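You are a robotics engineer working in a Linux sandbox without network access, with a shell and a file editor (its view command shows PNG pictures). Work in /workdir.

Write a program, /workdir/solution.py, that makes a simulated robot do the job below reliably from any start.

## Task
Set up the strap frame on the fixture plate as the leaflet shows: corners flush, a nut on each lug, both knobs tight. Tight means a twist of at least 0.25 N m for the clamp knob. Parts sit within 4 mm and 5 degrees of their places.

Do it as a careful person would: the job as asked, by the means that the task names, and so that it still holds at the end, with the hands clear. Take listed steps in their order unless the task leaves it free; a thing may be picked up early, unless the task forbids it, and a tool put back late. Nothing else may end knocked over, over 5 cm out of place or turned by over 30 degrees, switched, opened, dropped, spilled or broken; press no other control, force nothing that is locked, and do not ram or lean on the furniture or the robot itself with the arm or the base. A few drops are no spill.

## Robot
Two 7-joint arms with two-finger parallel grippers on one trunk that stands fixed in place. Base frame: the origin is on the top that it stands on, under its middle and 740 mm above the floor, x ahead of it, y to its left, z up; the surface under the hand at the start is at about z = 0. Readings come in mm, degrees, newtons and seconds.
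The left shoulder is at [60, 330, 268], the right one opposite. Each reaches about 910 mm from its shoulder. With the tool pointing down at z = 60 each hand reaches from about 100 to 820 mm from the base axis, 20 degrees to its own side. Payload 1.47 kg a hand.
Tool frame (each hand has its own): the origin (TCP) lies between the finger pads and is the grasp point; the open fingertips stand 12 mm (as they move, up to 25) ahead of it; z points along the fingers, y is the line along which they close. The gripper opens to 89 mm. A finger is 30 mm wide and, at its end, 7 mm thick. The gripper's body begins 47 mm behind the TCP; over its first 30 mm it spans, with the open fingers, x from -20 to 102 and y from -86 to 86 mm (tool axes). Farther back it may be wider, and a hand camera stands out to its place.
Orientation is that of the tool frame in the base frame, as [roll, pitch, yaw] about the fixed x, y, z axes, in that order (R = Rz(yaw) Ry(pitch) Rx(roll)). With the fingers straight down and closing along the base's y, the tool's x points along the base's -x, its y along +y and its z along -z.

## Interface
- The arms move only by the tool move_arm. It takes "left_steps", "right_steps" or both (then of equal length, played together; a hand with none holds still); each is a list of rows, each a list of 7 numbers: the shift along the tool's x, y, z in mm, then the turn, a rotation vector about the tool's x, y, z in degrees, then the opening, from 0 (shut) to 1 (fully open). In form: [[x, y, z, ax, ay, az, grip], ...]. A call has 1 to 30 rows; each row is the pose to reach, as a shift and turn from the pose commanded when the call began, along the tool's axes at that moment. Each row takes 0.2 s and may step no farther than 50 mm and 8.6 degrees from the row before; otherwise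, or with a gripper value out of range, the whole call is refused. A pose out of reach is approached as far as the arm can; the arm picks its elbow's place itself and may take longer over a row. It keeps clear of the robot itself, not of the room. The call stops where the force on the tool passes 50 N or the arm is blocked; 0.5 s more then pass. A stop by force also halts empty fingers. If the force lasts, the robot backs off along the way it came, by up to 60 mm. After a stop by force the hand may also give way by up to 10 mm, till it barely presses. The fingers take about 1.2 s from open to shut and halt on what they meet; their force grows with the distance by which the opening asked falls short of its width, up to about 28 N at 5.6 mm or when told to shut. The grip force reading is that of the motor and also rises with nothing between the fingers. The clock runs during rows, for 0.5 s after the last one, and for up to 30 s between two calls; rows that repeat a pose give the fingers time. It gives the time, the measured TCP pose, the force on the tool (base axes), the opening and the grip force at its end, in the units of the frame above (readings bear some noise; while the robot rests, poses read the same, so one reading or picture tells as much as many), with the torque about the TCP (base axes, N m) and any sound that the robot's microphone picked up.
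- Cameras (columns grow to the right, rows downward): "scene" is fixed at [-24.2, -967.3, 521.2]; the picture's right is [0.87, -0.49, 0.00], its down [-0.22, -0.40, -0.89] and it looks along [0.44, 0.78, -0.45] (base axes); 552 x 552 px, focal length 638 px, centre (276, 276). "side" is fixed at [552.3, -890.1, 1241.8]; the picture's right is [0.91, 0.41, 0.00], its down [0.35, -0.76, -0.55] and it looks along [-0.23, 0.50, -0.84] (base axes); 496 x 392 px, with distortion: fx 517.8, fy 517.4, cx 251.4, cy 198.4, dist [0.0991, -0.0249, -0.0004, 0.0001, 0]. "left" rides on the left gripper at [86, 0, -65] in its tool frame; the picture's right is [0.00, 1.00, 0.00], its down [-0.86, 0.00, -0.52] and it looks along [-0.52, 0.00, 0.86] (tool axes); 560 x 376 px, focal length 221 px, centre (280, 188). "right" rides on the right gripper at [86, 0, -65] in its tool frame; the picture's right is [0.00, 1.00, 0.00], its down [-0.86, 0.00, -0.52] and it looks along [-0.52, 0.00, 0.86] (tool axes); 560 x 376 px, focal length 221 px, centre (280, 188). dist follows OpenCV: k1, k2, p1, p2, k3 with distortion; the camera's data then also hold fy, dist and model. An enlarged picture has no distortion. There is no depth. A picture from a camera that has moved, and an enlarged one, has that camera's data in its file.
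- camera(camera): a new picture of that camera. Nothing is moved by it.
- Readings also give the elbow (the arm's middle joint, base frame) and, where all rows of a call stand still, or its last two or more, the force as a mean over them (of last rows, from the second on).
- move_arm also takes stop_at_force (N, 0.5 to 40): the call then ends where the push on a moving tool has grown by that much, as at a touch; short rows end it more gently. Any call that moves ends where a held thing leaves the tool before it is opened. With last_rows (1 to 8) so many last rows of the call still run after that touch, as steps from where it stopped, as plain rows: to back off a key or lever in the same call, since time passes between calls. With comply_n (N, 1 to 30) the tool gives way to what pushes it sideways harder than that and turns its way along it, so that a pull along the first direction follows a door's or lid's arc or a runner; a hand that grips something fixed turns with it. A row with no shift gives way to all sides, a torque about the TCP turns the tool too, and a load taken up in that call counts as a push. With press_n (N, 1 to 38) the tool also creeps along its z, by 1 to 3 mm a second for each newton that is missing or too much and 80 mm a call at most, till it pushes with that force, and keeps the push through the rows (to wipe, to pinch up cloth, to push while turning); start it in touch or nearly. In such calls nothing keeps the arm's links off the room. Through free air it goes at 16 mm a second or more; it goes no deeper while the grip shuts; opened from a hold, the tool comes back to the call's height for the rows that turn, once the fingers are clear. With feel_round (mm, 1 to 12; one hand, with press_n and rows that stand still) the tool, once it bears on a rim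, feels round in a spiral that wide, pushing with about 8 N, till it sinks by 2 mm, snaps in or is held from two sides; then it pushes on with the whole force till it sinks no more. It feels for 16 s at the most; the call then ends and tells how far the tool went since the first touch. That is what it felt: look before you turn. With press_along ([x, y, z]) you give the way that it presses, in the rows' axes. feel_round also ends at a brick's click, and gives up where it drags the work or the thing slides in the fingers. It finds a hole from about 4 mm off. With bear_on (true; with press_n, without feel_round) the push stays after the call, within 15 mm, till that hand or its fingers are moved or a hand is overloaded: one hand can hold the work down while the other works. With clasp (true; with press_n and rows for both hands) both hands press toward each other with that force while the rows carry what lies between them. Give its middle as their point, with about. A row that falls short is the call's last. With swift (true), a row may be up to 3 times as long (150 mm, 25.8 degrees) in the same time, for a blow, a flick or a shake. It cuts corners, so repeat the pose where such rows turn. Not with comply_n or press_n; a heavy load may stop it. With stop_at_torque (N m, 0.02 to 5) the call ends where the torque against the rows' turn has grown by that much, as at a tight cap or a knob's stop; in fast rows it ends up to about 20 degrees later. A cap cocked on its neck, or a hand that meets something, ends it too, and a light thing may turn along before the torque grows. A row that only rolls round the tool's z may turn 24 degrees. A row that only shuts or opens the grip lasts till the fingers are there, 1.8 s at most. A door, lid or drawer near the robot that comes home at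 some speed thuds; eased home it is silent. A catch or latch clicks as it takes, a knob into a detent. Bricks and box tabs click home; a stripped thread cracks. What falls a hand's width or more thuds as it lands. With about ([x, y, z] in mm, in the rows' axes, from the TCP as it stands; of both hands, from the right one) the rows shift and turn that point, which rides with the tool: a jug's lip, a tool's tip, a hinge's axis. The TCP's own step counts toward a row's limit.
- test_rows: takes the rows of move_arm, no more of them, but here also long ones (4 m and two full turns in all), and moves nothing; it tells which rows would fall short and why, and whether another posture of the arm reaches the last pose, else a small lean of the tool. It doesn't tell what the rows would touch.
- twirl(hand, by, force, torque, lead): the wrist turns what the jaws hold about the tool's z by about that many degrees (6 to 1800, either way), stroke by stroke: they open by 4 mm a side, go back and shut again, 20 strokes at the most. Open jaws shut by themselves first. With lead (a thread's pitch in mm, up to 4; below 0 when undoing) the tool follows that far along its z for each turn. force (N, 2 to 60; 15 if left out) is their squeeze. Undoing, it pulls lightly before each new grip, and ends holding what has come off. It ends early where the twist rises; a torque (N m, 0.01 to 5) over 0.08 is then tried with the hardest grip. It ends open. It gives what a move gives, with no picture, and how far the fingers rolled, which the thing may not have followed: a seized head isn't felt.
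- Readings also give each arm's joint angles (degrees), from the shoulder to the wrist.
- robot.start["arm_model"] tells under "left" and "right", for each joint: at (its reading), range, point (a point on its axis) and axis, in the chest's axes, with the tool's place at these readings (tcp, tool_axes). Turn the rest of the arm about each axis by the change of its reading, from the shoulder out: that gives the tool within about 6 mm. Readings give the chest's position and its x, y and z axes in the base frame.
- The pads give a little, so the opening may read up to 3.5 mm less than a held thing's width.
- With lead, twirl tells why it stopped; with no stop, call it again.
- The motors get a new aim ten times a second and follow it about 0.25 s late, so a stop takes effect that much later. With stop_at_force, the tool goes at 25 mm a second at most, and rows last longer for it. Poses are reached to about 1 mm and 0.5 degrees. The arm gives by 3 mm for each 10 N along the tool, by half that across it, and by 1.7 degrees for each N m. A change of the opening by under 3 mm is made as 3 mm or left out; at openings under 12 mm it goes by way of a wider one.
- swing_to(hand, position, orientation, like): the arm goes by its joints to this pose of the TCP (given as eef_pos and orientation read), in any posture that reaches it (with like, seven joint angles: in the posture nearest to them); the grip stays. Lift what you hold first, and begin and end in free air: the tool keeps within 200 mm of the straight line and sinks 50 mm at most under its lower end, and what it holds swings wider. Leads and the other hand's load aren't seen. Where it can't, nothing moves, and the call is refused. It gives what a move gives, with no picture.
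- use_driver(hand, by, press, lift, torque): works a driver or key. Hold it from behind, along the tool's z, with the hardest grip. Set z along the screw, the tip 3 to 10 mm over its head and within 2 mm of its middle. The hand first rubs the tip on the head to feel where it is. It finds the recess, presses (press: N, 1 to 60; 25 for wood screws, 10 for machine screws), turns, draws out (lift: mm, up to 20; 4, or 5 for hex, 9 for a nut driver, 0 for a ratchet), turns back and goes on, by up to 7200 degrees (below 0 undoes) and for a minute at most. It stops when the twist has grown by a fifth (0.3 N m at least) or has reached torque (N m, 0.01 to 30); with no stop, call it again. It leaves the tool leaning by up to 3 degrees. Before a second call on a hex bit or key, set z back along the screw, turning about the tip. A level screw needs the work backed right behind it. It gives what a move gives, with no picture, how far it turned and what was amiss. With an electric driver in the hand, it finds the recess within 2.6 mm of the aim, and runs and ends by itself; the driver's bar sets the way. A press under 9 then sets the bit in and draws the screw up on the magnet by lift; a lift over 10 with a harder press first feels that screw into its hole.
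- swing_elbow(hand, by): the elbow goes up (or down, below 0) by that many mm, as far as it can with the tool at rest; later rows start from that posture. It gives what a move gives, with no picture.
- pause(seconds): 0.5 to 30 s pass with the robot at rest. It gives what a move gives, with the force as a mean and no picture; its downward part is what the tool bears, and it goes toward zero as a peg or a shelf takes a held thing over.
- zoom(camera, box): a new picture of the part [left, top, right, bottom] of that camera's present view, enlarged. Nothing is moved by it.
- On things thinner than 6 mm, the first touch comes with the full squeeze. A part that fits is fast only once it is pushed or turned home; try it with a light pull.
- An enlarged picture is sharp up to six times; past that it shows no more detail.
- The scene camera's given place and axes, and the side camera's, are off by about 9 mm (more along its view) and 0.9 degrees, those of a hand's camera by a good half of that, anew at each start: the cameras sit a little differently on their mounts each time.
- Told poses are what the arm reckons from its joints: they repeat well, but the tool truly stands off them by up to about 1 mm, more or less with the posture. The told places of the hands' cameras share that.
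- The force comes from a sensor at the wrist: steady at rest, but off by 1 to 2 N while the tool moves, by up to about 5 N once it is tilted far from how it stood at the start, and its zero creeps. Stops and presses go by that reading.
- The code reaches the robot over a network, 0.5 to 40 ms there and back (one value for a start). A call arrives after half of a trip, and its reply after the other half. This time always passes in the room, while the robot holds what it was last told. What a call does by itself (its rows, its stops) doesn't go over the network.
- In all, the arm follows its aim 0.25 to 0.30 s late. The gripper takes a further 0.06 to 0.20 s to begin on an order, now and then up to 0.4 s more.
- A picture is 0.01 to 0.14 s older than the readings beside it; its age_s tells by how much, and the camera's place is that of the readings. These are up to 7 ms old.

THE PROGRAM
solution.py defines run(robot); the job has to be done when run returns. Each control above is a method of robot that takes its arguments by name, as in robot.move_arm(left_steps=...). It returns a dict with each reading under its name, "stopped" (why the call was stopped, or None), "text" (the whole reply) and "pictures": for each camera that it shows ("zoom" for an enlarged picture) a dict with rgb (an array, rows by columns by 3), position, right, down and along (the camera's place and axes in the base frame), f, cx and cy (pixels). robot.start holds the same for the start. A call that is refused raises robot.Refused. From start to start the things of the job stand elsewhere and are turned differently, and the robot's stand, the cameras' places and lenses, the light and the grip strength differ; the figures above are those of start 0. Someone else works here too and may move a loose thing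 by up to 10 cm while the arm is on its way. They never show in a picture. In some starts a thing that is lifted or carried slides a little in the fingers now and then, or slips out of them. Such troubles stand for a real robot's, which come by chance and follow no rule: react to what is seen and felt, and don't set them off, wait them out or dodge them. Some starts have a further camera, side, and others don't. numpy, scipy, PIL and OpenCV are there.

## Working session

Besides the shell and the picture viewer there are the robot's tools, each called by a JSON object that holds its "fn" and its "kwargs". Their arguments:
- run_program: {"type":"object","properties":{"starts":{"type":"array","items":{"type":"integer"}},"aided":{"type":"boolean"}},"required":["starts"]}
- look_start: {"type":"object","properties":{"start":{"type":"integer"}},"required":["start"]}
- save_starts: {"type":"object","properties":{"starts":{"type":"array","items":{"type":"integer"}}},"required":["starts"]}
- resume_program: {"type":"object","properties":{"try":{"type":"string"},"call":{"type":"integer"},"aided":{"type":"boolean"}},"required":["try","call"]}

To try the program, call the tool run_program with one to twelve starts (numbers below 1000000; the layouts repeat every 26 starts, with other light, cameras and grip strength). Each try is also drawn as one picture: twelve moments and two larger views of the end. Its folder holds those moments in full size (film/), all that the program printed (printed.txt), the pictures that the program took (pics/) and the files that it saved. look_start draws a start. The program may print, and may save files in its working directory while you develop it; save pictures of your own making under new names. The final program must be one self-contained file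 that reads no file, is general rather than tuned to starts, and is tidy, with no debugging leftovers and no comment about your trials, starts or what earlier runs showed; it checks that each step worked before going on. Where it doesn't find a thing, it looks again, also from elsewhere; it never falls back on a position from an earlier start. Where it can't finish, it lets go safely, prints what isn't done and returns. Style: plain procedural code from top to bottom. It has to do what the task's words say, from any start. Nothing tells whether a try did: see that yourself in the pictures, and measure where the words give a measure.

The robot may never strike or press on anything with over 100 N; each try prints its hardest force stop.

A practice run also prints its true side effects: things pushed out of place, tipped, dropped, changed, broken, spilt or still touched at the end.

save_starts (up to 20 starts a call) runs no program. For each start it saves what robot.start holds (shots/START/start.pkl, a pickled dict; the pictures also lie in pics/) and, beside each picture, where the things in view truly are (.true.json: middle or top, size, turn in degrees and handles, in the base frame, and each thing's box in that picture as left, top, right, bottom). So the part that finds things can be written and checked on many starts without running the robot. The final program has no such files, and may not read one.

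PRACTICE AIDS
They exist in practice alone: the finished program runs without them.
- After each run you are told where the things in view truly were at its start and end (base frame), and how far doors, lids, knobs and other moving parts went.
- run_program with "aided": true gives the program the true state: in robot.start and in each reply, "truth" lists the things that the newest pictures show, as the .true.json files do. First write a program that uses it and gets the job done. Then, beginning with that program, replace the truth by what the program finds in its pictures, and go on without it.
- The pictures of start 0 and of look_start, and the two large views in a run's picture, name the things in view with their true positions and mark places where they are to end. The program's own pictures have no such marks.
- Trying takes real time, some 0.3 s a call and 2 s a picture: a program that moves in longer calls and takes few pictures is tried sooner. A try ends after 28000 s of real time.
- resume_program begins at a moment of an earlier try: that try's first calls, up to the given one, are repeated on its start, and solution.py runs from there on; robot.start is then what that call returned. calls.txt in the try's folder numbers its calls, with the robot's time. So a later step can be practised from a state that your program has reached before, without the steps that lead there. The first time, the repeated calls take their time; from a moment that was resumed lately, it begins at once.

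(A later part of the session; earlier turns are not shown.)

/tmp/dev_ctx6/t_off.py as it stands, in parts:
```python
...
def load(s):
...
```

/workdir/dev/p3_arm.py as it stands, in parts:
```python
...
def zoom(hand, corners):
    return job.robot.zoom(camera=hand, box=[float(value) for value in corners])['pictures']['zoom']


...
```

```bash
cd /workdir && ls runs/049_start297/pics | sed -n 1,20p; ls runs/049_start297/pics | grep -E "^(80|81|82|83|84|85|86|87|88|89)[0-9]_.*png" | tr '\n' ' '; cat runs/049_start297/pics/809_left.json; cat dev/p3_arm.py | sed -n 300,414p; cat dev/t_lib.py
```

```text
000_left.json
000_left.png
000_right.json
000_right.png
000_scene.json
000_scene.png
000_side.json
000_side.png
014_zoom.json
014_zoom.png
019_zoom.json
019_zoom.png
020_zoom.json
020_zoom.png
021_zoom.json
021_zoom.png
022_zoom.json
022_zoom.png
023_zoom.json
023_zoom.png
802_zoom.png 804_zoom.png 815_zoom.png 816_zoom.png 818_zoom.png 823_zoom.png 824_zoom.png 829_zoom.png 832_zoom.png 843_zoom.png 844_zoom.png 846_zoom.png 851_zoom.png 852_zoom.png 863_zoom.png 864_zoom.png 865_zoom.png 866_zoom.png 867_zoom.png 870_zoom.png 871_zoom.png 872_zoom.png 873_zoom.png 874_zoom.png 877_zoom.png 878_zoom.png 879_zoom.png 880_zoom.png 881_zoom.png 884_zoom.png 885_zoom.png 886_zoom.png 887_zoom.png 888_zoom.png 893_zoom.png 894_zoom.png 895_zoom.png 896_zoom.png 897_zoom.png     poses[[0, -1], 2, 3] = np.maximum(poses[[0, -1], 2, 3], (here[2, 3], T[2, 3]))
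    poses[:, 2, 3] = maximum_filter1d(poses[:, 2, 3], 5)
    return poses if postures(hand, poses[1:])[1].min() >= 0 else None


def carry(hand, T):
    """Takes the load low and round the work to just over a pose. Tells whether it got there."""
    path = low_path(hand, T)
    if path is None or not move(hand, path[0], step=25):
        return False
    steps = steps_through(path)
    return all(can_follow(hand, steps[k:k + 20]) and move(hand, *steps[k:k + 20]) for k in range(0, len(steps), 20))


def overhead(T):
    """The pose in free air from which a hand comes down to T."""
    rise, back = max(0, HIGH - T[2, 3]), -T[:2, 2]
    return flat(*back * 0.6 * rise * min(1, 0.5 / max(norm(back), 0.01))) @ backed(T, rise)


def rise(hand):
    """Straight up off the work, then on into free air."""
    T = job.aim[hand]
    if T[2, 3] < 120:
        move(hand, backed(T, min(50, HIGH - T[2, 3])), overhead(T), step=25)


def park(hand):
    rise(hand)
    set_grip(hand, 0)
    side = SIDES[hand]
    rest = pose(shoulder(hand) + (0, side * 440, -8), hand_axes(-10 * side, 0))
    if not (travel(hand, rest) or travel(hand, rest)):
        raise Trouble(f'the {hand} arm has no way to its rest')


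def use(hand):
    """Gives this hand the bench; the other one waits at its side."""
    for other in job.out - {hand}:
        park(other)
    job.out = {hand}


# ---------------------------------------------------------------- looking

def zoom(hand, corners):
    return job.robot.zoom(camera=hand, box=[float(value) for value in corners])['pictures']['zoom']


def view_of(hand, picture):
    return make_view(picture, hand, tool(hand), job.reading[hand + '_grip_width'])


def wide_view(hand):
    return view_of(hand, zoom(hand, (0, 0, *job.lens[hand]['size'])))


def panorama(hand):
    """The whole view at twice the size, joined from four enlarged pictures."""
    wide, (w, h) = wide_view(hand)['rgb'], job.lens[hand]['size'] // 2
    corners = [(x, y) for y in (0, h) for x in (0, w)]
    pictures = [zoom(hand, (x, y, x + w, y + h)) for x, y in corners]
    tiles = [cv2.convertScaleAbs(picture['rgb'], alpha=wide[y:y + h, x:x + w].mean() / picture['rgb'].mean())
             for picture, (x, y) in zip(pictures, corners)]
    return view_of(hand, dict(pictures[0], rgb=np.vstack([np.hstack(tiles[:2]), np.hstack(tiles[2:])])))


def close_view(hand, thing, margin=8):
    """An enlarged picture of a thing and the margin round it."""
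    lens = dict(job.lens[hand], eye=tool(hand) @ job.lens[hand]['mount'] @ job.camera_fix[hand])
    corners = apply(thing['pose'], SHAPES[thing['kind']]['corners'])
    uv = pixels(lens, box(*np.transpose([corners.min(0) - margin, corners.max(0) + margin])))
    low, high = np.clip(uv.min(0), 0, lens['size']), np.clip(uv.max(0), 0, lens['size'])
    half = lens['size'] / 2 * np.clip(((high - low) / lens['size']).max(), 0.2, 1)
    middle = np.clip((low + high) / 2, half, lens['size'] - half)
    return view_of(hand, zoom(hand, (*middle - half, *middle + half)))


def look_from(hand, eye, yaw, tilt):
    """Brings the camera to a place, or to the nearest one that it can take. Tells whether it got there."""
    out = np.subtract(eye[:2], shoulder(hand)[:2])
    poses, points = [], obstacles()
    for lift, least in ((0, 250), (0, 330), (70, 330)):
        for aside in (0, 20, -20, 40, -40):
            axes = hand_axes(yaw + aside, tilt)
            place = (*shoulder(hand)[:2] + out / norm(out) * max(norm(out), least), eye[2] + lift)
            poses.append(pose(place - axes @ job.lens[hand]['mount'][:3, 3], axes))
    usable = [T for T, room in zip(poses, postures(hand, poses)[1])
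              if room > 6 and T[2, 3] > 120 and hand_room(hand, T, points) > 25]
    return any(travel(hand, T) for T in usable[:3])


def look_round(hand, point, distance, take, stops=((45, 25), (140, 5), (225, 22), (310, 5))):
    """Views of a point from several sides."""
    use(hand)
    rise(hand)
    set_grip(hand, 0)
    views = []
    for side, tilt in stops:
        yaw = heading(point - shoulder(hand)) + side
        if look_from(hand, point - distance * hand_axes(yaw, tilt) @ (-0.42, 0, 0.91), yaw, tilt):
            views.append(take(hand))
    return views


def look_over_side(hand, aside=0):
    """Views of this hand's half of the bench."""
    use(hand)
    rise(hand)
    set_grip(hand, 0)
    views, middle = [], plate_pose()[1, 3]
    for x, y, yaw, tilt in ((300, 170, 0, 38), (300, 470, 0, 38), (450, 440, 180, 27), (400, 160, 180, 27)):
        if look_from(hand, (x, middle + SIDES[hand] * (y - aside), 400), yaw + aside, tilt):
            views.append(panorama(hand))
    return views
import sys,pickle,time,os,json,glob
exec(''.join(open('/workdir/dev/'+f).read() for f in('p1_shapes.py','p2_vision.py','p2b_search.py','p2c_find.py','p3_arm.py','p4_job.py')))
from PIL import Image
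np.set_printoptions(suppress=True,linewidth=170,precision=2)
exec('def crop'+open('/workdir/dev/t_off.py').read().split('def crop')[1])
def rundir(r): return sorted(glob.glob(f'/workdir/runs/{r}*'))[-1] if not os.path.isdir(f'/workdir/runs/{r}') else f'/workdir/runs/{r}'
def get(r,k):
    f=sorted(glob.glob(rundir(r)+'/d/'+('%03d_*'%k if isinstance(k,int) else '*'+k+'*')))[0]; d=pickle.load(open(f,'rb'))
    if 'job' in d: job.__dict__.update(d['job'])
    if 'things' in d: job.__dict__.update(d)
    for t in getattr(job,'things',[]):
        if 'place' in t: t['step'] = min((k for k in range(len(PLAN)) if PLAN[k][0] == t['kind']), key=lambda k: norm((PLAN[k][1] - t['place'])[:2, 3]))
    if getattr(job,'things',None) and job.things[0]['kind']=='plate' and not any(t['kind']=='wall' for t in job.things): job.things.insert(2,dict(kind='wall',pose=job.things[0]['pose']))
    if 'tint' in d: job.table_tint=d['tint']
    if 'start' in d: job.robot=SimpleNamespace(start=d['start'])
    return d
def P_(T): return '[%.1f %.1f %.1f|y%.1f L%.1f]' % (*T[:3, 3], heading(T[:, 1]) - 90, lean(T))
def show(r):
    return r and '%s cost %.1f w%.0f pick %s -> %s tool %s open %.0f/%.0f hover %.1f grip %s' % (r.hand, r.cost, r.width, Q_(r.pick.pose @ r.grip), P_(r.place.pose), Q_(r.place.pose @ r.grip), r.pick.opening, r.place.opening, r.place.hover, apply(r.grip,(0,0,finger_reach(r.width))).round(1))
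def Q_(T): return '[%.0f %.0f %.0f|y%.0f L%.0f%s]' % (*T[:3, 3], heading(T[:, 1]) - 90, lean(-T), 'u' if T[2,0]>0 else 'd')
def plan_for(thing,step):
    t=time.time(); goals=[(0,T) for T in twins(thing['kind'],plate_pose()@PLAN[step][1])]
    p=plan_move(thing,lambda h,g:goals,thing['kind']=='knob'); how='fit'; t1=time.time()
    if not p: p=plan_set_down(thing); how='ASIDE'
    print(' ',thing['kind'],P_(thing['pose']),how,'%.0f+%.0fs'%(t1-t,time.time()-t1),show(p),flush=True); return pcat: runs/049_start297/pics/809_left.json: No such file or directory
```

```bash
cd /workdir && cat runs/049_start297/pics/863_zoom.json; python - <<'E'
import glob,json,os
for r in ('049_start297',):
    fs=sorted(glob.glob(f'runs/{r}/pics/*_zoom.json'),key=lambda f:int(os.path.basename(f).split('_')[0]))
    calls=[l.split() for l in open(f'runs/{r}/calls.txt')]
    z=[c for c in calls if c[3]=='zoom']
    print(len(fs),len(z))
    for f,c in zip(fs,z):
        if 800<int(c[0])<1000: 
            j=json.load(open(f)); print(os.path.basename(f),c[:2],[round(x) for x in j['position']],round(j['f']))
E
```

```text
{"position": [332.0, 78.9, 259.6], "right": [-0.0431, 0.9991, 0.003], "down": [0.9938, 0.0426, 0.103], "along": [0.1027, 0.0075, -0.9947], "f": 220.6, "cx": 280.0, "cy": 188.0, "age_s": 0.02}510 510
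863_zoom.json ['810', '1006.2'] [332, 79, 260] 221
864_zoom.json ['811', '1006.2'] [332, 79, 260] 441
865_zoom.json ['812', '1006.2'] [332, 79, 260] 441
866_zoom.json ['813', '1006.2'] [332, 79, 260] 441
867_zoom.json ['814', '1006.2'] [332, 79, 260] 441
870_zoom.json ['817', '1010.1'] [342, -2, 245] 221
871_zoom.json ['818', '1010.1'] [342, -2, 245] 441
872_zoom.json ['819', '1010.1'] [342, -2, 245] 441
873_zoom.json ['820', '1010.2'] [342, -2, 245] 441
874_zoom.json ['821', '1010.2'] [342, -2, 245] 441
877_zoom.json ['824', '1014.2'] [343, 80, 259] 221
878_zoom.json ['825', '1014.2'] [343, 80, 259] 441
879_zoom.json ['826', '1014.2'] [343, 80, 259] 441
880_zoom.json ['827', '1014.3'] [343, 80, 259] 441
881_zoom.json ['828', '1014.3'] [343, 80, 259] 441
884_zoom.json ['831', '1017.2'] [335, 162, 245] 221
885_zoom.json ['832', '1017.2'] [335, 162, 245] 441
886_zoom.json ['833', '1017.3'] [335, 162, 245] 441
887_zoom.json ['834', '1017.3'] [335, 162, 245] 441
888_zoom.json ['835', '1017.3'] [335, 162, 245] 441
893_zoom.json ['839', '1055.3'] [490, 173, 235] 221
894_zoom.json ['840', '1055.3'] [490, 173, 235] 441
895_zoom.json ['841', '1055.4'] [490, 173, 235] 441
896_zoom.json ['842', '1055.4'] [490, 173, 235] 441
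897_zoom.json ['843', '1055.4'] [490, 173, 235] 441
900_zoom.json ['846', '1059.2'] [528, 107, 222] 221
901_zoom.json ['847', '1059.2'] [528, 107, 222] 441
902_zoom.json ['848', '1059.2'] [528, 107, 222] 441
903_zoom.json ['849', '1059.3'] [528, 107, 222] 441
904_zoom.json ['850', '1059.3'] [528, 107, 222] 441
907_zoom.json ['853', '1063.5'] [501, 178, 235] 221
908_zoom.json ['854', '1063.5'] [501, 178, 235] 441
909_zoom.json ['855', '1063.5'] [501, 178, 235] 441
910_zoom.json ['856', '1063.5'] [501, 178, 235] 441
911_zoom.json ['857', '1063.5'] [501, 178, 235] 441
914_zoom.json ['860', '1066.4'] [464, 244, 222] 221
915_zoom.json ['861', '1066.4'] [464, 244, 222] 441
916_zoom.json ['862', '1066.4'] [464, 244, 222] 441
917_zoom.json ['863', '1066.4'] [464, 244, 222] 441
918_zoom.json ['864', '1066.5'] [464, 244, 222] 441
922_zoom.json ['868', '1077.6'] [166, -28, 235] 221
923_zoom.json ['869', '1077.7'] [166, -28, 235] 441
924_zoom.json ['870', '1077.7'] [166, -28, 235] 441
925_zoom.json ['871', '1077.7'] [166, -28, 235] 441
926_zoom.json ['872', '1077.7'] [166, -28, 235] 441
929_zoom.json ['875', '1081.6'] [134, -98, 221] 221
930_zoom.json ['876', '1081.6'] [134, -98, 221] 441
931_zoom.json ['877', '1081.6'] [134, -98, 221] 441
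932_zoom.json ['878', '1081.6'] [134, -98, 221] 441
933_zoom.json ['879', '1081.6'] [134, -98, 221] 441
936_zoom.json ['882', '1085.2'] [176, -34, 234] 221
937_zoom.json ['883', '1085.2'] [176, -34, 234] 441
938_zoom.json ['884', '1085.2'] [176, -34, 234] 441
939_zoom.json ['885', '1085.2'] [176, -34, 234] 441
940_zoom.json ['886', '1085.2'] [176, -34, 234] 441
945_zoom.json ['891', '1091.5'] [208, 35, 222] 221
946_zoom.json ['892', '1091.5'] [208, 35, 222] 441
947_zoom.json ['893', '1091.6'] [208, 35, 222] 441
948_zoom.json ['894', '1091.6'] [208, 35, 222] 441
949_zoom.json ['895', '1091.6'] [208, 35, 222] 441
955_zoom.json ['900', '1103.8'] [392, 175, 215] 621
957_zoom.json ['902', '1108.7'] [392, 175, 165] 572
966_zoom.json ['911', '1121.9'] [539, 482, 165] 344
977_zoom.json ['922', '1140.8'] [257, -8, 216] 830
979_zoom.json ['924', '1146.7'] [256, -7, 117] 635
988_zoom.json ['933', '1156.5'] [182, 11, 159] 466
998_zoom.json ['942', '1171.9'] [569, 184, 216] 846
1000_zoom.json ['944', '1177.8'] [567, 183, 116] 630
1009_zoom.json ['953', '1187.6'] [505, 305, 159] 531
1017_zoom.json ['961', '1201.7'] [199, 122, 235] 221
1018_zoom.json ['962', '1201.7'] [199, 122, 235] 441
1019_zoom.json ['963', '1201.8'] [199, 122, 235] 441
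1020_zoom.json ['964', '1201.8'] [199, 122, 235] 441
1021_zoom.json ['965', '1201.8'] [199, 122, 235] 441
1024_zoom.json ['968', '1205.8'] [173, 72, 221] 221
1025_zoom.json ['969', '1205.8'] [173, 72, 221] 441
1026_zoom.json ['970', '1205.8'] [173, 72, 221] 441
1027_zoom.json ['971', '1205.8'] [173, 72, 221] 441
1028_zoom.json ['972', '1205.8'] [173, 72, 221] 441
1031_zoom.json ['975', '1209.9'] [253, 62, 234] 221
1032_zoom.json ['976', '1209.9'] [253, 62, 234] 441
1033_zoom.json ['977', '1210.0'] [253, 62, 234] 441
1034_zoom.json ['978', '1210.0'] [253, 62, 234] 441
1035_zoom.json ['979', '1210.0'] [253, 62, 234] 441
1038_zoom.json ['982', '1212.8'] [259, 178, 222] 221
1039_zoom.json ['983', '1212.8'] [259, 178, 222] 441
1040_zoom.json ['984', '1212.9'] [259, 178, 222] 441
1041_zoom.json ['985', '1212.9'] [259, 178, 222] 441
1042_zoom.json ['986', '1212.9'] [259, 178, 222] 441
1048_zoom.json ['991', '1242.4'] [189, -1, 163] 805
1050_zoom.json ['993', '1248.2'] [195, 36, 76] 660
```

```bash
cd /workdir && python - <<'E'
from PIL import Image
p='runs/049_start297/pics/%d_zoom.png'
ids=[863,870,877,884,955,977]
W=Image.new('RGB',(1680,752))
for k,i in enumerate(ids): W.paste(Image.open(p%i),((k%3)*560,(k//3)*376))
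W.save('/tmp/a.png')
E
```

```text
(no output)
```

View /tmp/a.png

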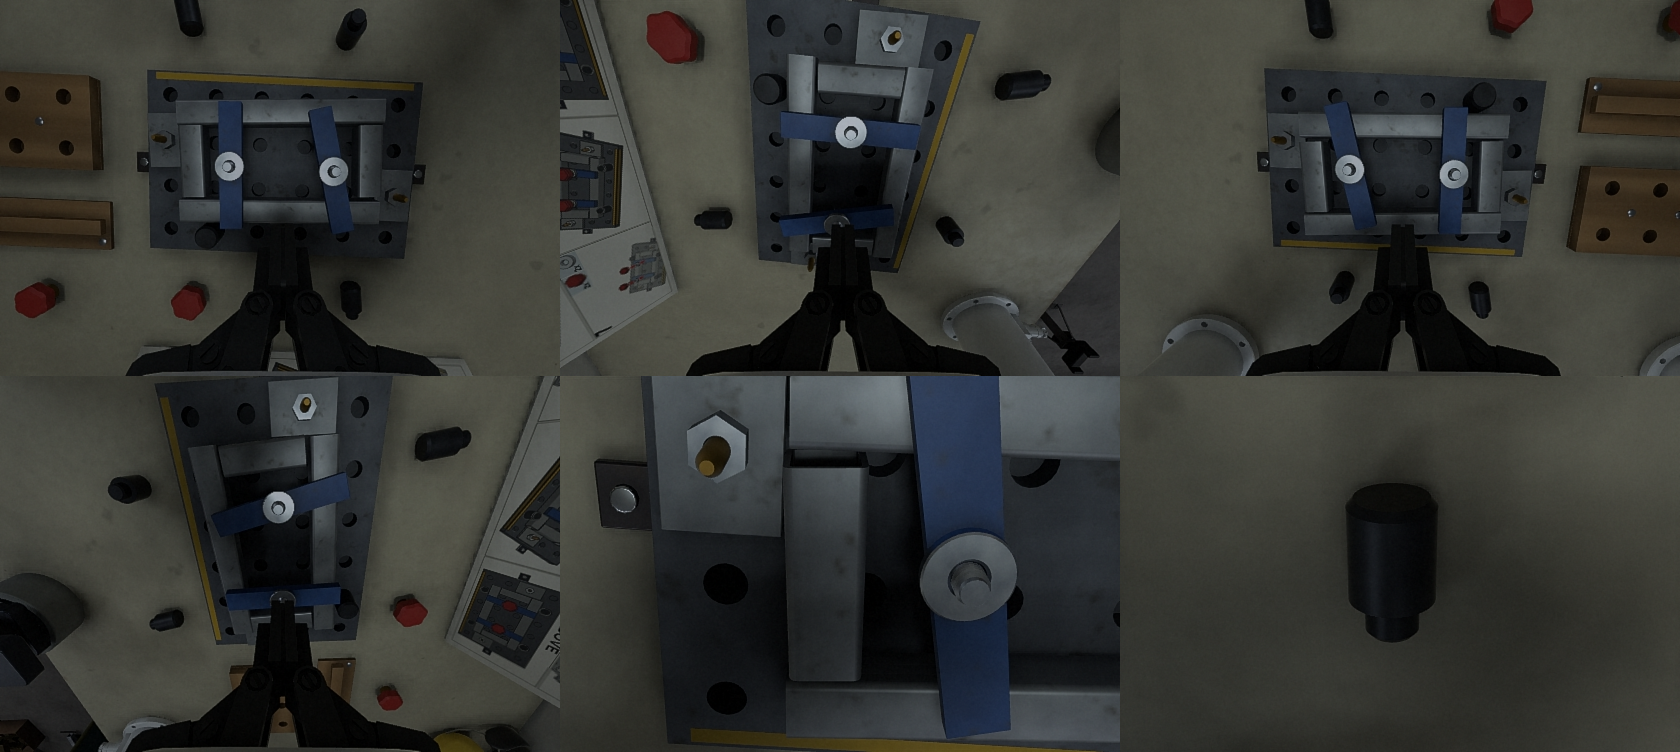

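```bash
cd /workdir && cat > dev/seq.py <<'E'
import glob,json,os,sys
from PIL import Image,ImageDraw
r,a,b=sys.argv[1],int(sys.argv[2]),int(sys.argv[3]); skip=len(sys.argv)>4
fs=sorted(glob.glob(f'/workdir/runs/{r}/pics/*_zoom.json'),key=lambda f:int(os.path.basename(f).split('_')[0]))
z=[c for c in (l.split() for l in open(f'/workdir/runs/{r}/calls.txt')) if c[3]=='zoom']
sel=[]
for f,c in zip(fs,z):
    j=json.load(open(f))
    if a<=int(c[0])<=b and not 440<j['f']<443 and (not skip or j['f']<230): sel.append((f,c,j))
n=5 if len(sel)>12 else 4 if len(sel)>6 else 3
w,h=(1680//n),int(1680//n*376/560)
W=Image.new('RGB',(1680,h*((len(sel)+n-1)//n)))
for k,(f,c,j) in enumerate(sel):
    im=Image.open(f[:-4]+'png').point(lambda v:255*(v/255)**0.7).resize((w,h)); ImageDraw.Draw(im).text((3,3),f"{c[0]} t{c[1]} {os.path.basename(f)[:-10]} {[round(x) for x in j['position']]}",fill=(255,255,0))
    W.paste(im,((k%n)*w,(k//n)*h))
W.save('/tmp/a.png'); print(len(sel))
E
python dev/seq.py 049_start297 655 808
```

```text
32
```

View /tmp/a.png

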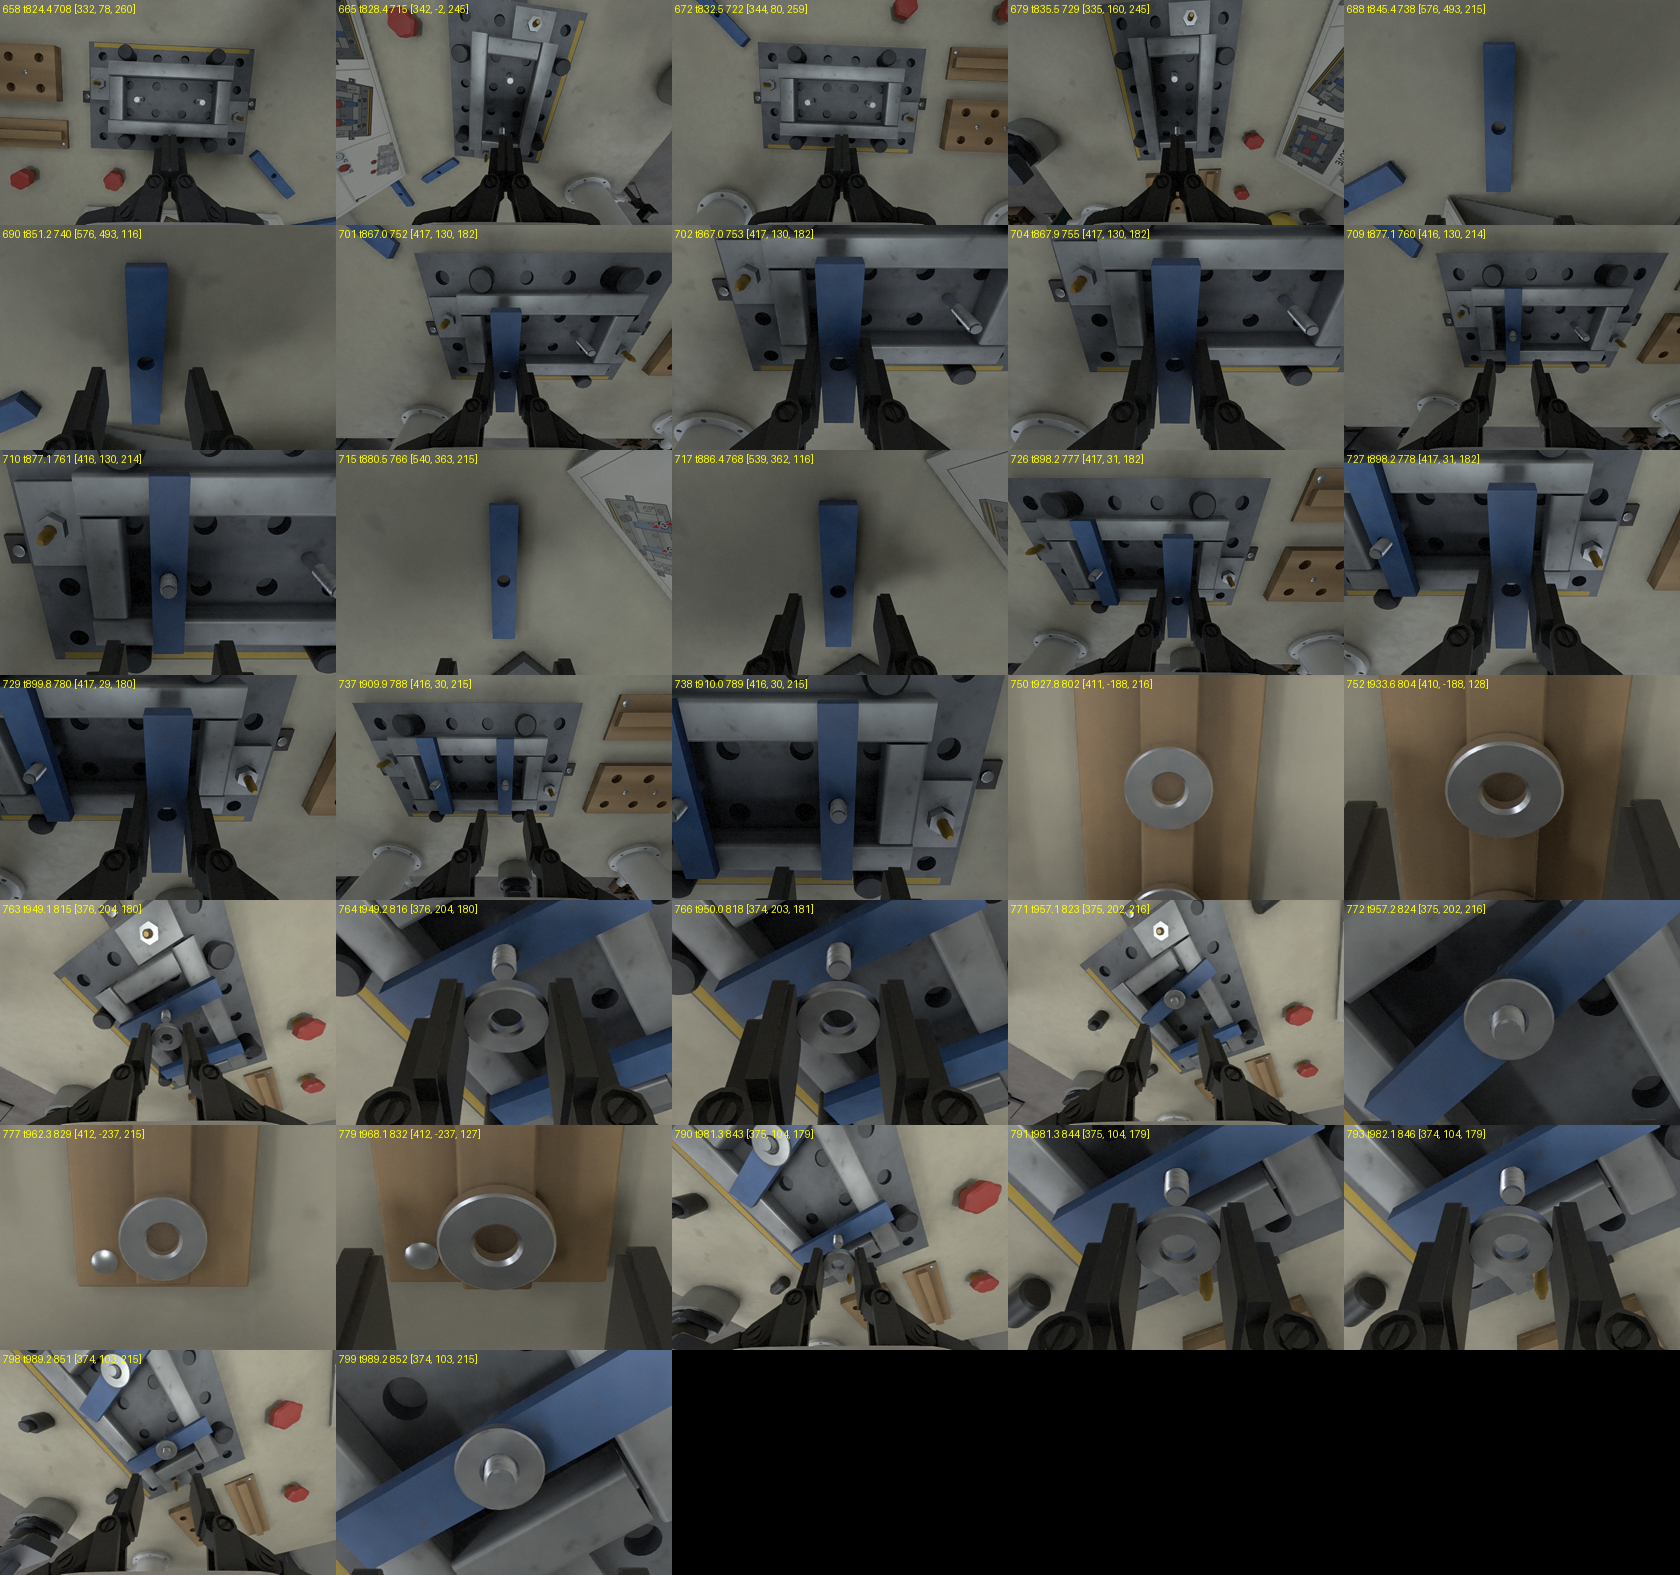

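```bash
cd /workdir && awk '$2>1150 && $2<1560' runs/049_start294/calls.txt | sed -n '1p;$p'; python dev/seq.py 049_start294 $(awk '$2>1150' runs/049_start294/calls.txt | head -1 | cut -d' ' -f1) $(awk '$2>1600' runs/049_start294/calls.txt | head -1 | cut -d' ' -f1) wide
```

```text
910 1151.2 s move_arm
1222 1559.6 s swing_to
28
```

View /tmp/a.png

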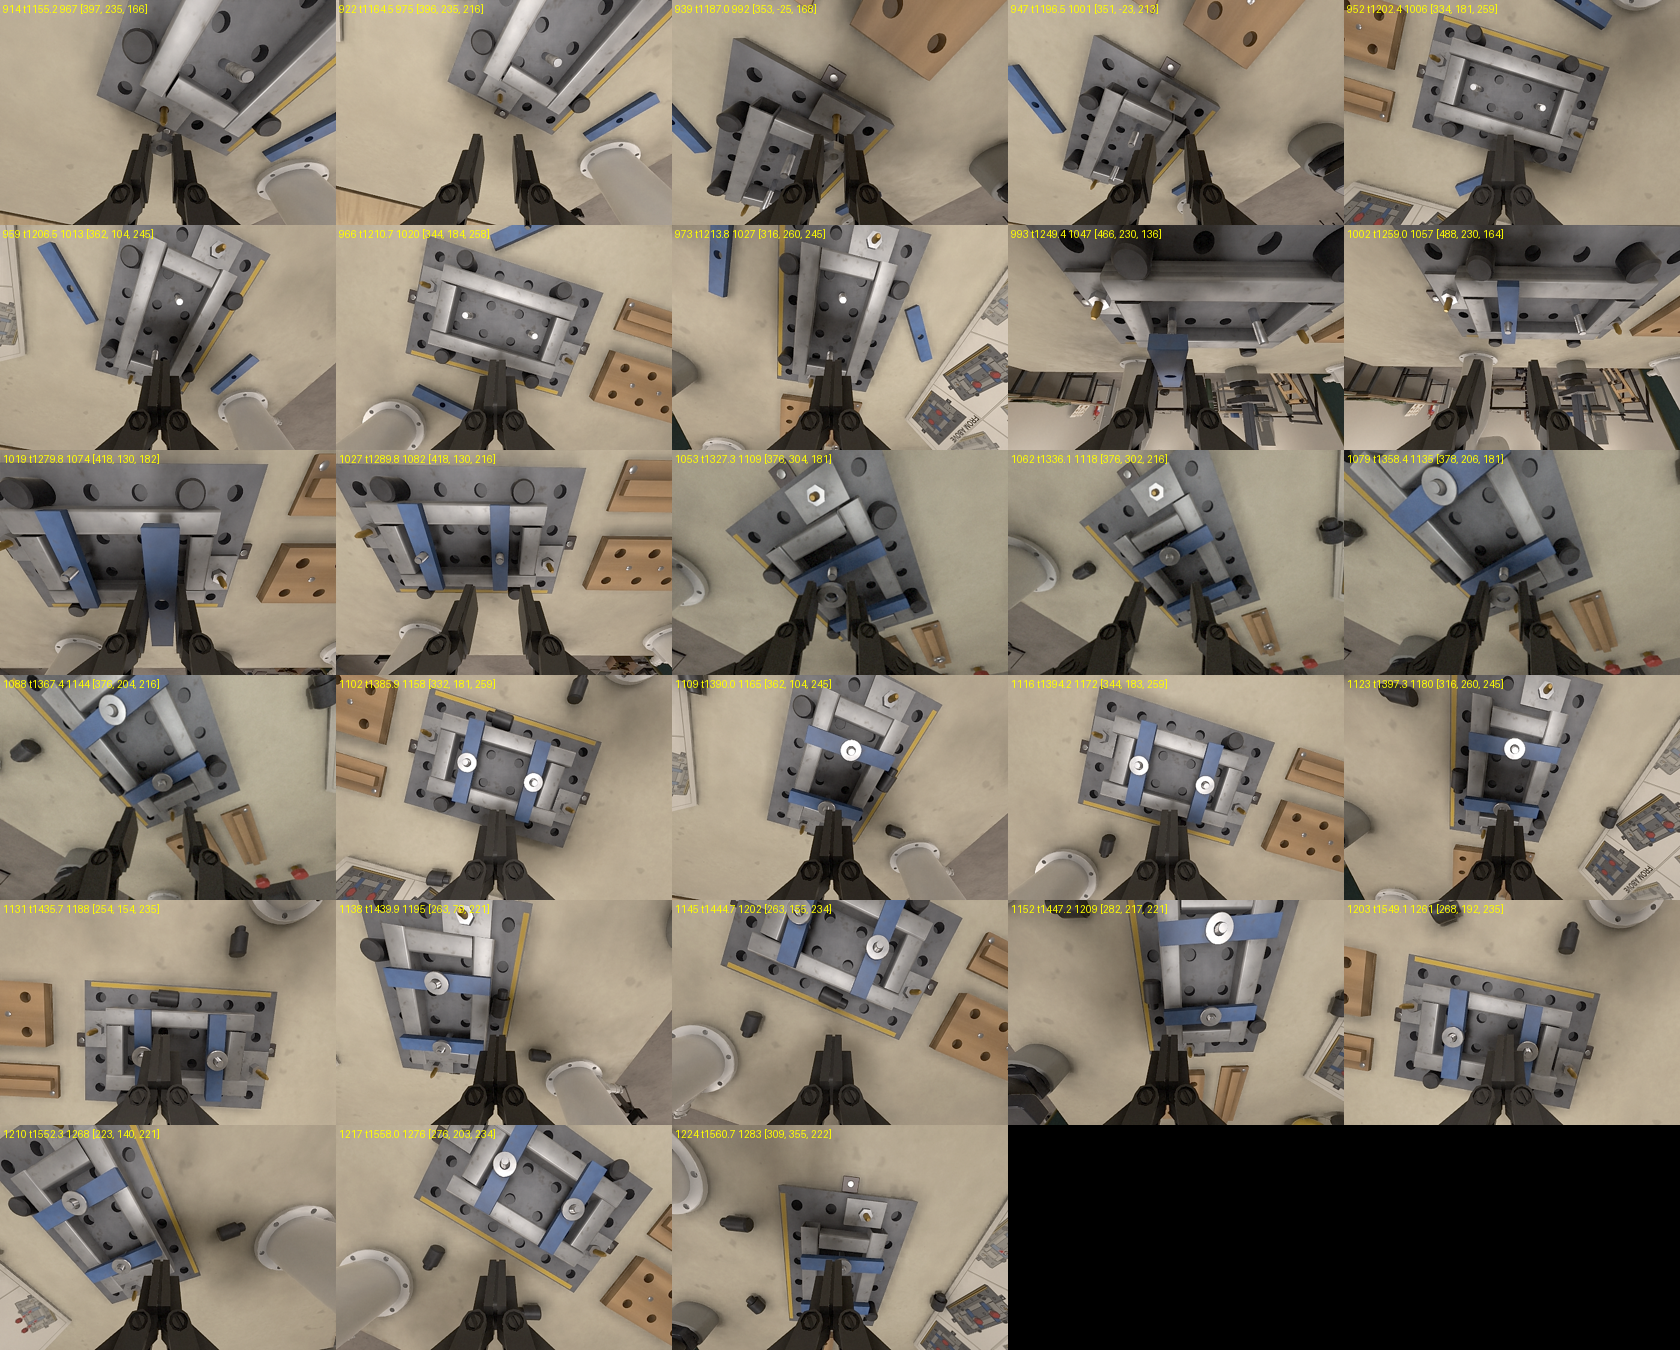

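```bash
cd /workdir && cp solution.py /tmp/final_049.py && sed -n 1,200p dev/p3_arm.py; sed -n '1053,1063p' runs/049_start294/calls.txt; cat > solution.py <<'E'
def run(robot):
    print(robot.start['text'])
    r = robot.camera(camera='scene')
    for t in r.get('truth', []): print(t)
    robot.camera(camera='right')
    robot.zoom(camera='scene', box=[250, 230, 420, 360])
E
```

```text
# ---------------------------------------------------------------- the arms' reach and room

SIDES = {'left': 1, 'right': -1}
FULL_OPENING = 89
HIGH = 150
TALLEST_PART = 50


def chain(hand, angles):
    """For rows of joint angles: the tool's poses, and a point and the axis of each joint."""
    model, n = job.robot.start['arm_model'][hand], len(angles)
    axes, place = np.tile(np.eye(3), (n, 1, 1)), np.tile(job.robot.start['chest position'], (n, 1))
    points, hinges = [], []
    for point, hinge, change in zip(np.array(model['point']), np.array(model['axis']), (angles - model['at']).T):
        points.append(axes @ point + place)
        hinges.append(axes @ hinge)
        axes = axes @ turn(np.outer(change, hinge / norm(hinge)))
        place = points[-1] - axes @ point
    poses = np.tile(np.eye(4), (n, 1, 1))
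    poses[:, :3, :3], poses[:, :3, 3] = axes @ np.transpose(model['tool_axes']), axes @ model['tcp'] + place
    return poses, np.stack(points, 1), np.stack(hinges, 1)


def shoulder(hand):
    return np.add(job.robot.start['chest position'], job.robot.start['arm_model'][hand]['point'][0])


def from_column(T, opening=30):
    """The way from the foot of the nearer column to the nearer fingertip. The robot keeps them about 90 apart."""
    foot = shoulder('left' if T[1, 3] > 0 else 'right') + (15, 0, -209)
    return min(apply(T, [(0, side * (opening / 2 + 4), 12) for side in (1, -1)]) - foot, key=norm)


def backed(T, distance):
    """A tool's pose moved up, and out if a column is near, square to the line on which the fingers close."""
    out = from_column(T)[:2]
    way = np.append(0.9 * (norm(out) < 94) * out / norm(out), 1)
    way -= (way @ T[:3, 1]) * T[:3, 1]
    return pose(distance * way / norm(way)) @ T


def postures(hand, poses, seeds=None):
    """Joint angles with the elbow up for tool poses, and how far each keeps from its ends (below 0: out of reach)."""
    model, poses = job.robot.start['arm_model'][hand], np.array(poses)
    low, high = np.transpose(model['range']) + ((4,) * 7, (-4, -4, -4, -1, -4, -4, -4))
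    angles = seeds
    if seeds is None:
        angles = np.tile((0.0, -10, 0, 50, 0, 60, 0), (len(poses), 1))
        angles[:, 0] = heading((poses[:, :3, 3] - 150 * poses[:, :3, 2] - shoulder(hand)).T) * model['axis'][0][2]
        reached, _, hinges = chain(hand, angles)
        have, want = reached[:, :3, 1], poses[:, :3, 1]
        angles[:, 6] = heading(((have * want).sum(1), (np.cross(have, want) * hinges[:, 6]).sum(1)))
    for k in range(45):
        reached, points, hinges = chain(hand, angles)
        miss = np.hstack([(poses - reached)[:, :3, 3] / 300,
                          np.radians(rotvec_of(poses[:, :3, :3] @ reached[:, :3, :3].transpose(0, 2, 1)))])
        rates = np.concatenate([np.cross(hinges, reached[:, None, :3, 3] - points) / 300, hinges], 2)
        solve = rates @ inv(rates.transpose(0, 2, 1) @ rates + 1e-3 * np.eye(6))
        ease = 0.3 * (np.clip(angles, low + 15, high - 15) - angles) - angles * (0, 0, 0.15, 0, 0.05, 0, 0)
        ease = np.radians(ease) * (k < 35)
        step = np.degrees(np.einsum('nij,nj->ni', solve, miss - np.einsum('nij,ni->nj', rates, ease)) + ease)
        angles = np.clip(angles + step / np.maximum(1, np.abs(step).max(1, keepdims=True) / 15), low, high)
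    room = np.minimum(angles - low, high - angles).min(1)
    return angles, np.where((norm(miss, axis=1) < 0.003) & links_clear(hand, reached, points), room, -1)


def links_clear(hand, poses, points):
    """Whether the forearm, the wrist and the camera keep off the bench, the other arm and the tall things."""
    wrist = [points[:, 6], poses[:, :3] @ (0, 0, -260, 1)]
    links = np.concatenate([np.linspace(points[:, 3], points[:, 4], 6), wrist])
    other, = (shoulder(name)[:2] for name in SIDES if name != hand)
    berth = np.where(links[..., 2:] > 200, (210, 165), (160, 125))
    clear = ((links[..., 2] > 110) & (norm((links[..., :2] - other) / berth, axis=2) > 1)).all(0)
    clear &= norm(((poses @ job.lens[hand]['mount'][:, 3])[:, :2] - other) / (160, 125), axis=1) > 1
    for thing in job.things:
        if thing['kind'] in ('leaflet', 'stand', 'wall'):
            clear &= (depth_in(thing, links) < -65).all(0)
    return clear


def all_but(*left_out):
    return without(job.things, *left_out)


def obstacles(*left_out):
    points = np.vstack([skin_points(thing) for thing in all_but(*left_out)])
    return by_y(points[points[:, 2] > 1])


def clearance(T, boxes, points, bench=0):
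    """The least distance of boxes that ride on a pose from points, sorted by y, and from the bench, up to 30."""
    boxes = np.array(boxes)
    middles, halves = boxes.mean(1), (boxes[:, 1] - boxes[:, 0]) / 2
    centres, spans = apply(T, middles), halves @ np.abs(T[:3, :3].T)
    low, high = (centres - spans).min(0), (centres + spans).max(0)
    least = min(30, low[2] - bench)
    if least > 0:
        points = points[slice(*np.searchsorted(points[:, 1], (low[1] - least, high[1] + least)))]
        local = apply(inv(T), points[((points > low - least) & (points < high + least)).all(1)])
        local = local[((local > boxes.min((0, 1)) - least) & (local < boxes.max((0, 1)) + least)).all(1)]
        outside = np.maximum(np.abs(local - middles[:, None]) - halves[:, None], 0)
        least = min(least, np.sqrt(np.einsum('ijk,ijk->ij', outside, outside).min(initial=1e6)))
    return least


def hand_room(hand, T, points, bench=0):
    """The clearance of a hand at a pose, with its present opening and with what it holds."""
    width = job.reading[hand + '_grip_width']
    room = clearance(T, finger_boxes(width, width) + BODY_BOXES, points, bench)
    if job.held:
        room = min(room, clearance(T @ job.held['in_hand'], [SHAPES[job.held['kind']]['bounds']], points, bench))
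    return room


# ---------------------------------------------------------------- moving

def call(control, **arguments):
    reply = getattr(job.robot, control)(**arguments)
    job.reading.update(reply)
    return reply


def tool(hand):
    axes = Rotation.from_euler('xyz', job.reading[hand + '_orientation'], degrees=True).as_matrix()
    return pose(job.reading[hand + '_eef_pos'], axes)


def over(hand, T):
    return tool(hand)[2, 3] - T[2, 3]


def steps_through(poses, step=45):
    """The poses after the first, with as many between them as it takes to make each step fit a row."""
    steps = []
    for last, T in zip(poses, poses[1:]):
        shift, twist = (T - last)[:3, 3], rotvec_of(T[:3, :3] @ last[:3, :3].T)
        n = int(max(norm(shift) / step, norm(twist) / 8)) + 1
        steps += [pose(last[:3, 3] + part * shift, turn(part * twist) @ last[:3, :3])
                  for part in np.arange(1, n + 1) / n]
    return steps


def rows_through(hand, poses, step=45):
    rows = inv(job.aim[hand]) @ np.array(steps_through([job.aim[hand], *poses], step))
    grip = job.opening[hand] / FULL_OPENING
    return {hand + '_steps': np.array([[*row[:3, 3], *rotvec_of(row[:3, :3]), grip] for row in rows]).tolist()}


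def can_follow(hand, poses):
    return 'short' not in job.robot.test_rows(**rows_through(hand, poses))['text']


def settle(hand, T, reply):
    """Notes where a move has left the hand and checks that it still has its load. Tells whether it got there."""
    distance, angle = apart(tool(hand), T)
    arrived = not reply['stopped'] and distance < 2.5 and angle < 2
    job.aim[hand] = T if arrived else tool(hand)
    if job.held:
        job.held['pose'] = tool(hand) @ job.held['in_hand']
        if job.reading[hand + '_grip_width'] < max(job.held['width'] - 4.5, 0.6) or 'left the' in str(reply['stopped']):
            load, job.held = job.held, None
            load['sure'] = 0
            raise Trouble(f"the {load['kind']} has slipped out of the fingers")
    return arrived


def move(hand, *poses, step=45, **options):
    return settle(hand, poses[-1], call('move_arm', **rows_through(hand, poses, step), **options))


def feel(hand, T, force, step=2.5):
    """Goes slowly to a pose, or till the hand or its load touches something."""
    start, way = job.aim[hand][:3, 3], (T - job.aim[hand])[:3, 3]
    arrived = move(hand, T, step=max(step, norm(way) / 25), stop_at_force=force)
    if not arrived:
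        job.aim[hand] = pose(start + way * ((tool(hand)[:3, 3] - start) @ way) / (way @ way), T[:3, :3])
    return arrived


def centre_on(hand, T):
    """Takes out what the joints fall short of a pose, sideways."""
    for _ in range(3):
        miss = (T - tool(hand))[:2, 3]
        if norm(miss) < 0.55 or not feel(hand, flat(*0.7 * miss) @ job.aim[hand], 6):
            return


def set_grip(hand, width):
    job.opening[hand] = min(width, FULL_OPENING)
    move(hand, job.aim[hand])


def swing(hand, T, angles):
    orientation = Rotation.from_matrix(T[:3, :3]).as_euler('xyz', degrees=True)
    reply = call('swing_to', hand=hand, position=T[:3, 3].tolist(), orientation=orientation.tolist(),
                 like=angles.tolist())
    call('pause', seconds=0.5)
    return settle(hand, T, reply)
1053 1327.3 s zoom
1054 1327.4 s zoom
1055 1328.2 s move_arm
1056 1328.3 s zoom
1057 1330.5 s move_arm
1058 1331.3 s move_arm
1059 1333.8 s move_arm
1060 1334.9 s move_arm
1061 1336.1 s move_arm
1062 1336.1 s zoom
1063 1336.2 s zoom
```

{"fn": "resume_program", "kwargs": {"try": "049_start297", "call": 768, "aided": true}}

```text
start 297: the program ran to its end; ended at 955 s after 3 calls; force stops 0; side effects: fx bar0 is still touched; fx washer0 is still touched; picture: runs/050_start297/film.png
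truly, at the start (base frame, mm): stop pin middle [216.0, -370.0, 21.0], turned 132.0 degrees; stop pin middle [437.0, -426.0, 21.0], turned -166.0 degrees; stop pin middle [585.0, -186.0, 21.0], turned 81.0 degrees; stop pin middle [39.0, -111.0, 21.0], turned 25.0 degrees; locating pin middle [215.0, -120.0, 24.0], turned -125.0 degrees; strap lug middle [410.0, -151.0, 18.0], turned -90.0 degrees; weld nut middle [527.0, 76.0, 5.0], turned -77.0 degrees; long frame tube middle [169.0, 141.0, 13.0], turned -99.0 degrees; short frame tube middle [238.0, 480.0, 13.0], turned 177.0 degrees; clamp bar middle [597.0, 412.0, 5.0], turned -166.0 degrees; thick washer middle [411.0, -272.0, 18.0], turned -90.0 degrees; locating pin middle [520.0, -345.0, 24.0], turned 93.0 degrees; strap lug middle [411.0, -214.0, 18.0], turned -90.0 degrees; weld nut middle [476.0, 71.0, 5.0], turned -160.0 degrees; long frame tube middle [368.0, 410.0, 13.0], turned -93.0 degrees; short frame tube middle [240.0, 300.0, 13.0], turned 37.0 degrees
truly, at the end (base frame, mm): stop pin middle [489.0, 177.0, 13.0], turned -82.0 degrees; stop pin middle [406.0, 5.0, 27.0], turned -101.0 degrees; stop pin middle [167.0, -27.0, 13.0], turned 103.0 degrees; stop pin middle [174.0, 142.0, 23.0], turned 61.0 degrees; locating pin middle [306.0, -45.0, 28.0], turned -103.0 degrees; strap lug middle [356.0, 205.0, 21.0], turned -90.0 degrees; weld nut middle [306.0, -45.0, 29.0], turned -28.0 degrees; long frame tube middle [376.0, 80.0, 31.0], turned -88.0 degrees; short frame tube middle [320.0, 170.0, 31.0], turned 94.0 degrees; clamp bar middle [332.0, 129.0, 48.0], turned 104.0 degrees; thick washer middle [331.0, 130.0, 58.0], turned -121.0 degrees; locating pin middle [356.0, 205.0, 28.0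], turned 109.0 degrees; strap lug middle [306.0, -46.0, 21.0], turned -87.0 degrees; weld nut middle [356.0, 205.0, 29.0], turned 150.0 degrees; long frame tube middle [274.0, 77.0, 31.0], turned 93.0 degrees; short frame tube middle [328.0, -12.0, 31.0], turned 93.0 degrees
ts allow a turn about the tool's z of: [180.0, -210.0]
chest position: [-0.0, -0.1, 267.9]
chest axes: [[1.0, 0.0, 0.0], [0.0, 1.0, 0.0], [0.0, 0.0, 1.0]]
stopped in row 9 (right hand): the force on the tool changed by as much as was asked; the commanded pose now lies on the row's line, as far along as the tool got
{'name': 'stop pin', 'centre': [490.0, 178.0, 13.0], 'size': [25.0, 25.0, 42.0], 'yaw': -82.0, 'tilt': 87, 'foot_top_z': [-1.0, 27.0]}
{'name': 'stop pin', 'centre': [406.0, 5.0, 27.0], 'size': [25.0, 25.0, 42.0], 'yaw': -101.0, 'tilt': 0, 'foot_top_z': [7.0, 48.0]}
{'name': 'stop pin', 'centre': [166.0, -26.0, 13.0], 'size': [25.0, 25.0, 42.0], 'yaw': 103.0, 'tilt': 90, 'foot_top_z': [-5.0, 30.0]}
{'name': 'stop pin', 'centre': [172.0, 140.0, 24.0], 'size': [25.0, 25.0, 42.0], 'yaw': 62.0, 'tilt': 157, 'foot_top_z': [-1.0, 50.0]}
{'name': 'locating pin', 'centre': [306.0, -45.0, 28.0], 'size': [16.0, 16.0, 48.0], 'yaw': -103.0, 'tilt': 0, 'foot_top_z': [4.0, 52.0]}
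{'name': 'strap lug', 'centre': [356.0, 205.0, 21.0], 'size': [40.0, 58.0, 6.0], 'yaw': -90.0, 'tilt': 0, 'foot_top_z': [18.0, 24.0]}
{'name': 'weld nut', 'centre': [306.0, -45.0, 29.0], 'size': [17.0, 20.0, 9.0], 'yaw': -28.0, 'tilt': 0, 'foot_top_z': [24.0, 33.0]}
{'name': 'long frame tube', 'centre': [376.0, 80.0, 31.0], 'size': [208.0, 25.0, 25.0], 'yaw': -88.0, 'tilt': 0, 'foot_top_z': [18.0, 43.0]}
{'name': 'short frame tube', 'centre': [320.0, 170.0, 31.0], 'size': [25.0, 72.0, 25.0], 'yaw': 94.0, 'tilt': 0, 'foot_top_z': [18.0, 43.0]}
{'name': 'clamp bar', 'centre': [332.0, 129.0, 48.0], 'size': [22.0, 124.0, 10.0], 'yaw': 104.0, 'tilt': 0, 'foot_top_z': [43.0, 53.0]}
{'name': 'thick washer', 'centre': [331.0, 130.0, 58.0], 'size': [28.0, 28.0, 5.0], 'yaw': -121.0, 'tilt': 0, 'foot_top_z': [55.0, 61.0]}
{'name': 'locating pin', 'centre': [356.0, 205.0, 28.0], 'size': [16.0, 16.0, 48.0], 'yaw': 109.0, 'tilt': 0, 'foot_top_z': [4.0, 52.0]}
{'name': 'strap lug', 'centre': [306.0, -46.0, 21.0], 'size': [40.0, 58.0, 6.0], 'yaw': -87.0, 'tilt': 0, 'foot_top_z': [18.0, 24.0]}
{'name': 'weld nut', 'centre': [356.0, 205.0, 29.0], 'size': [17.0, 20.0, 9.0], 'yaw': 150.0, 'tilt': 0, 'foot_top_z': [24.0, 33.0]}
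{'name': 'long frame tube', 'centre': [274.0, 77.0, 31.0], 'size': [208.0, 25.0, 25.0], 'yaw': 93.0, 'tilt': 0, 'foot_top_z': [18.0, 43.0]}
{'name': 'short frame tube', 'centre': [328.0, -12.0, 31.0], 'size': [25.0, 72.0, 25.0], 'yaw': 93.0, 'tilt': 0, 'foot_top_z': [18.0, 43.0]}
```

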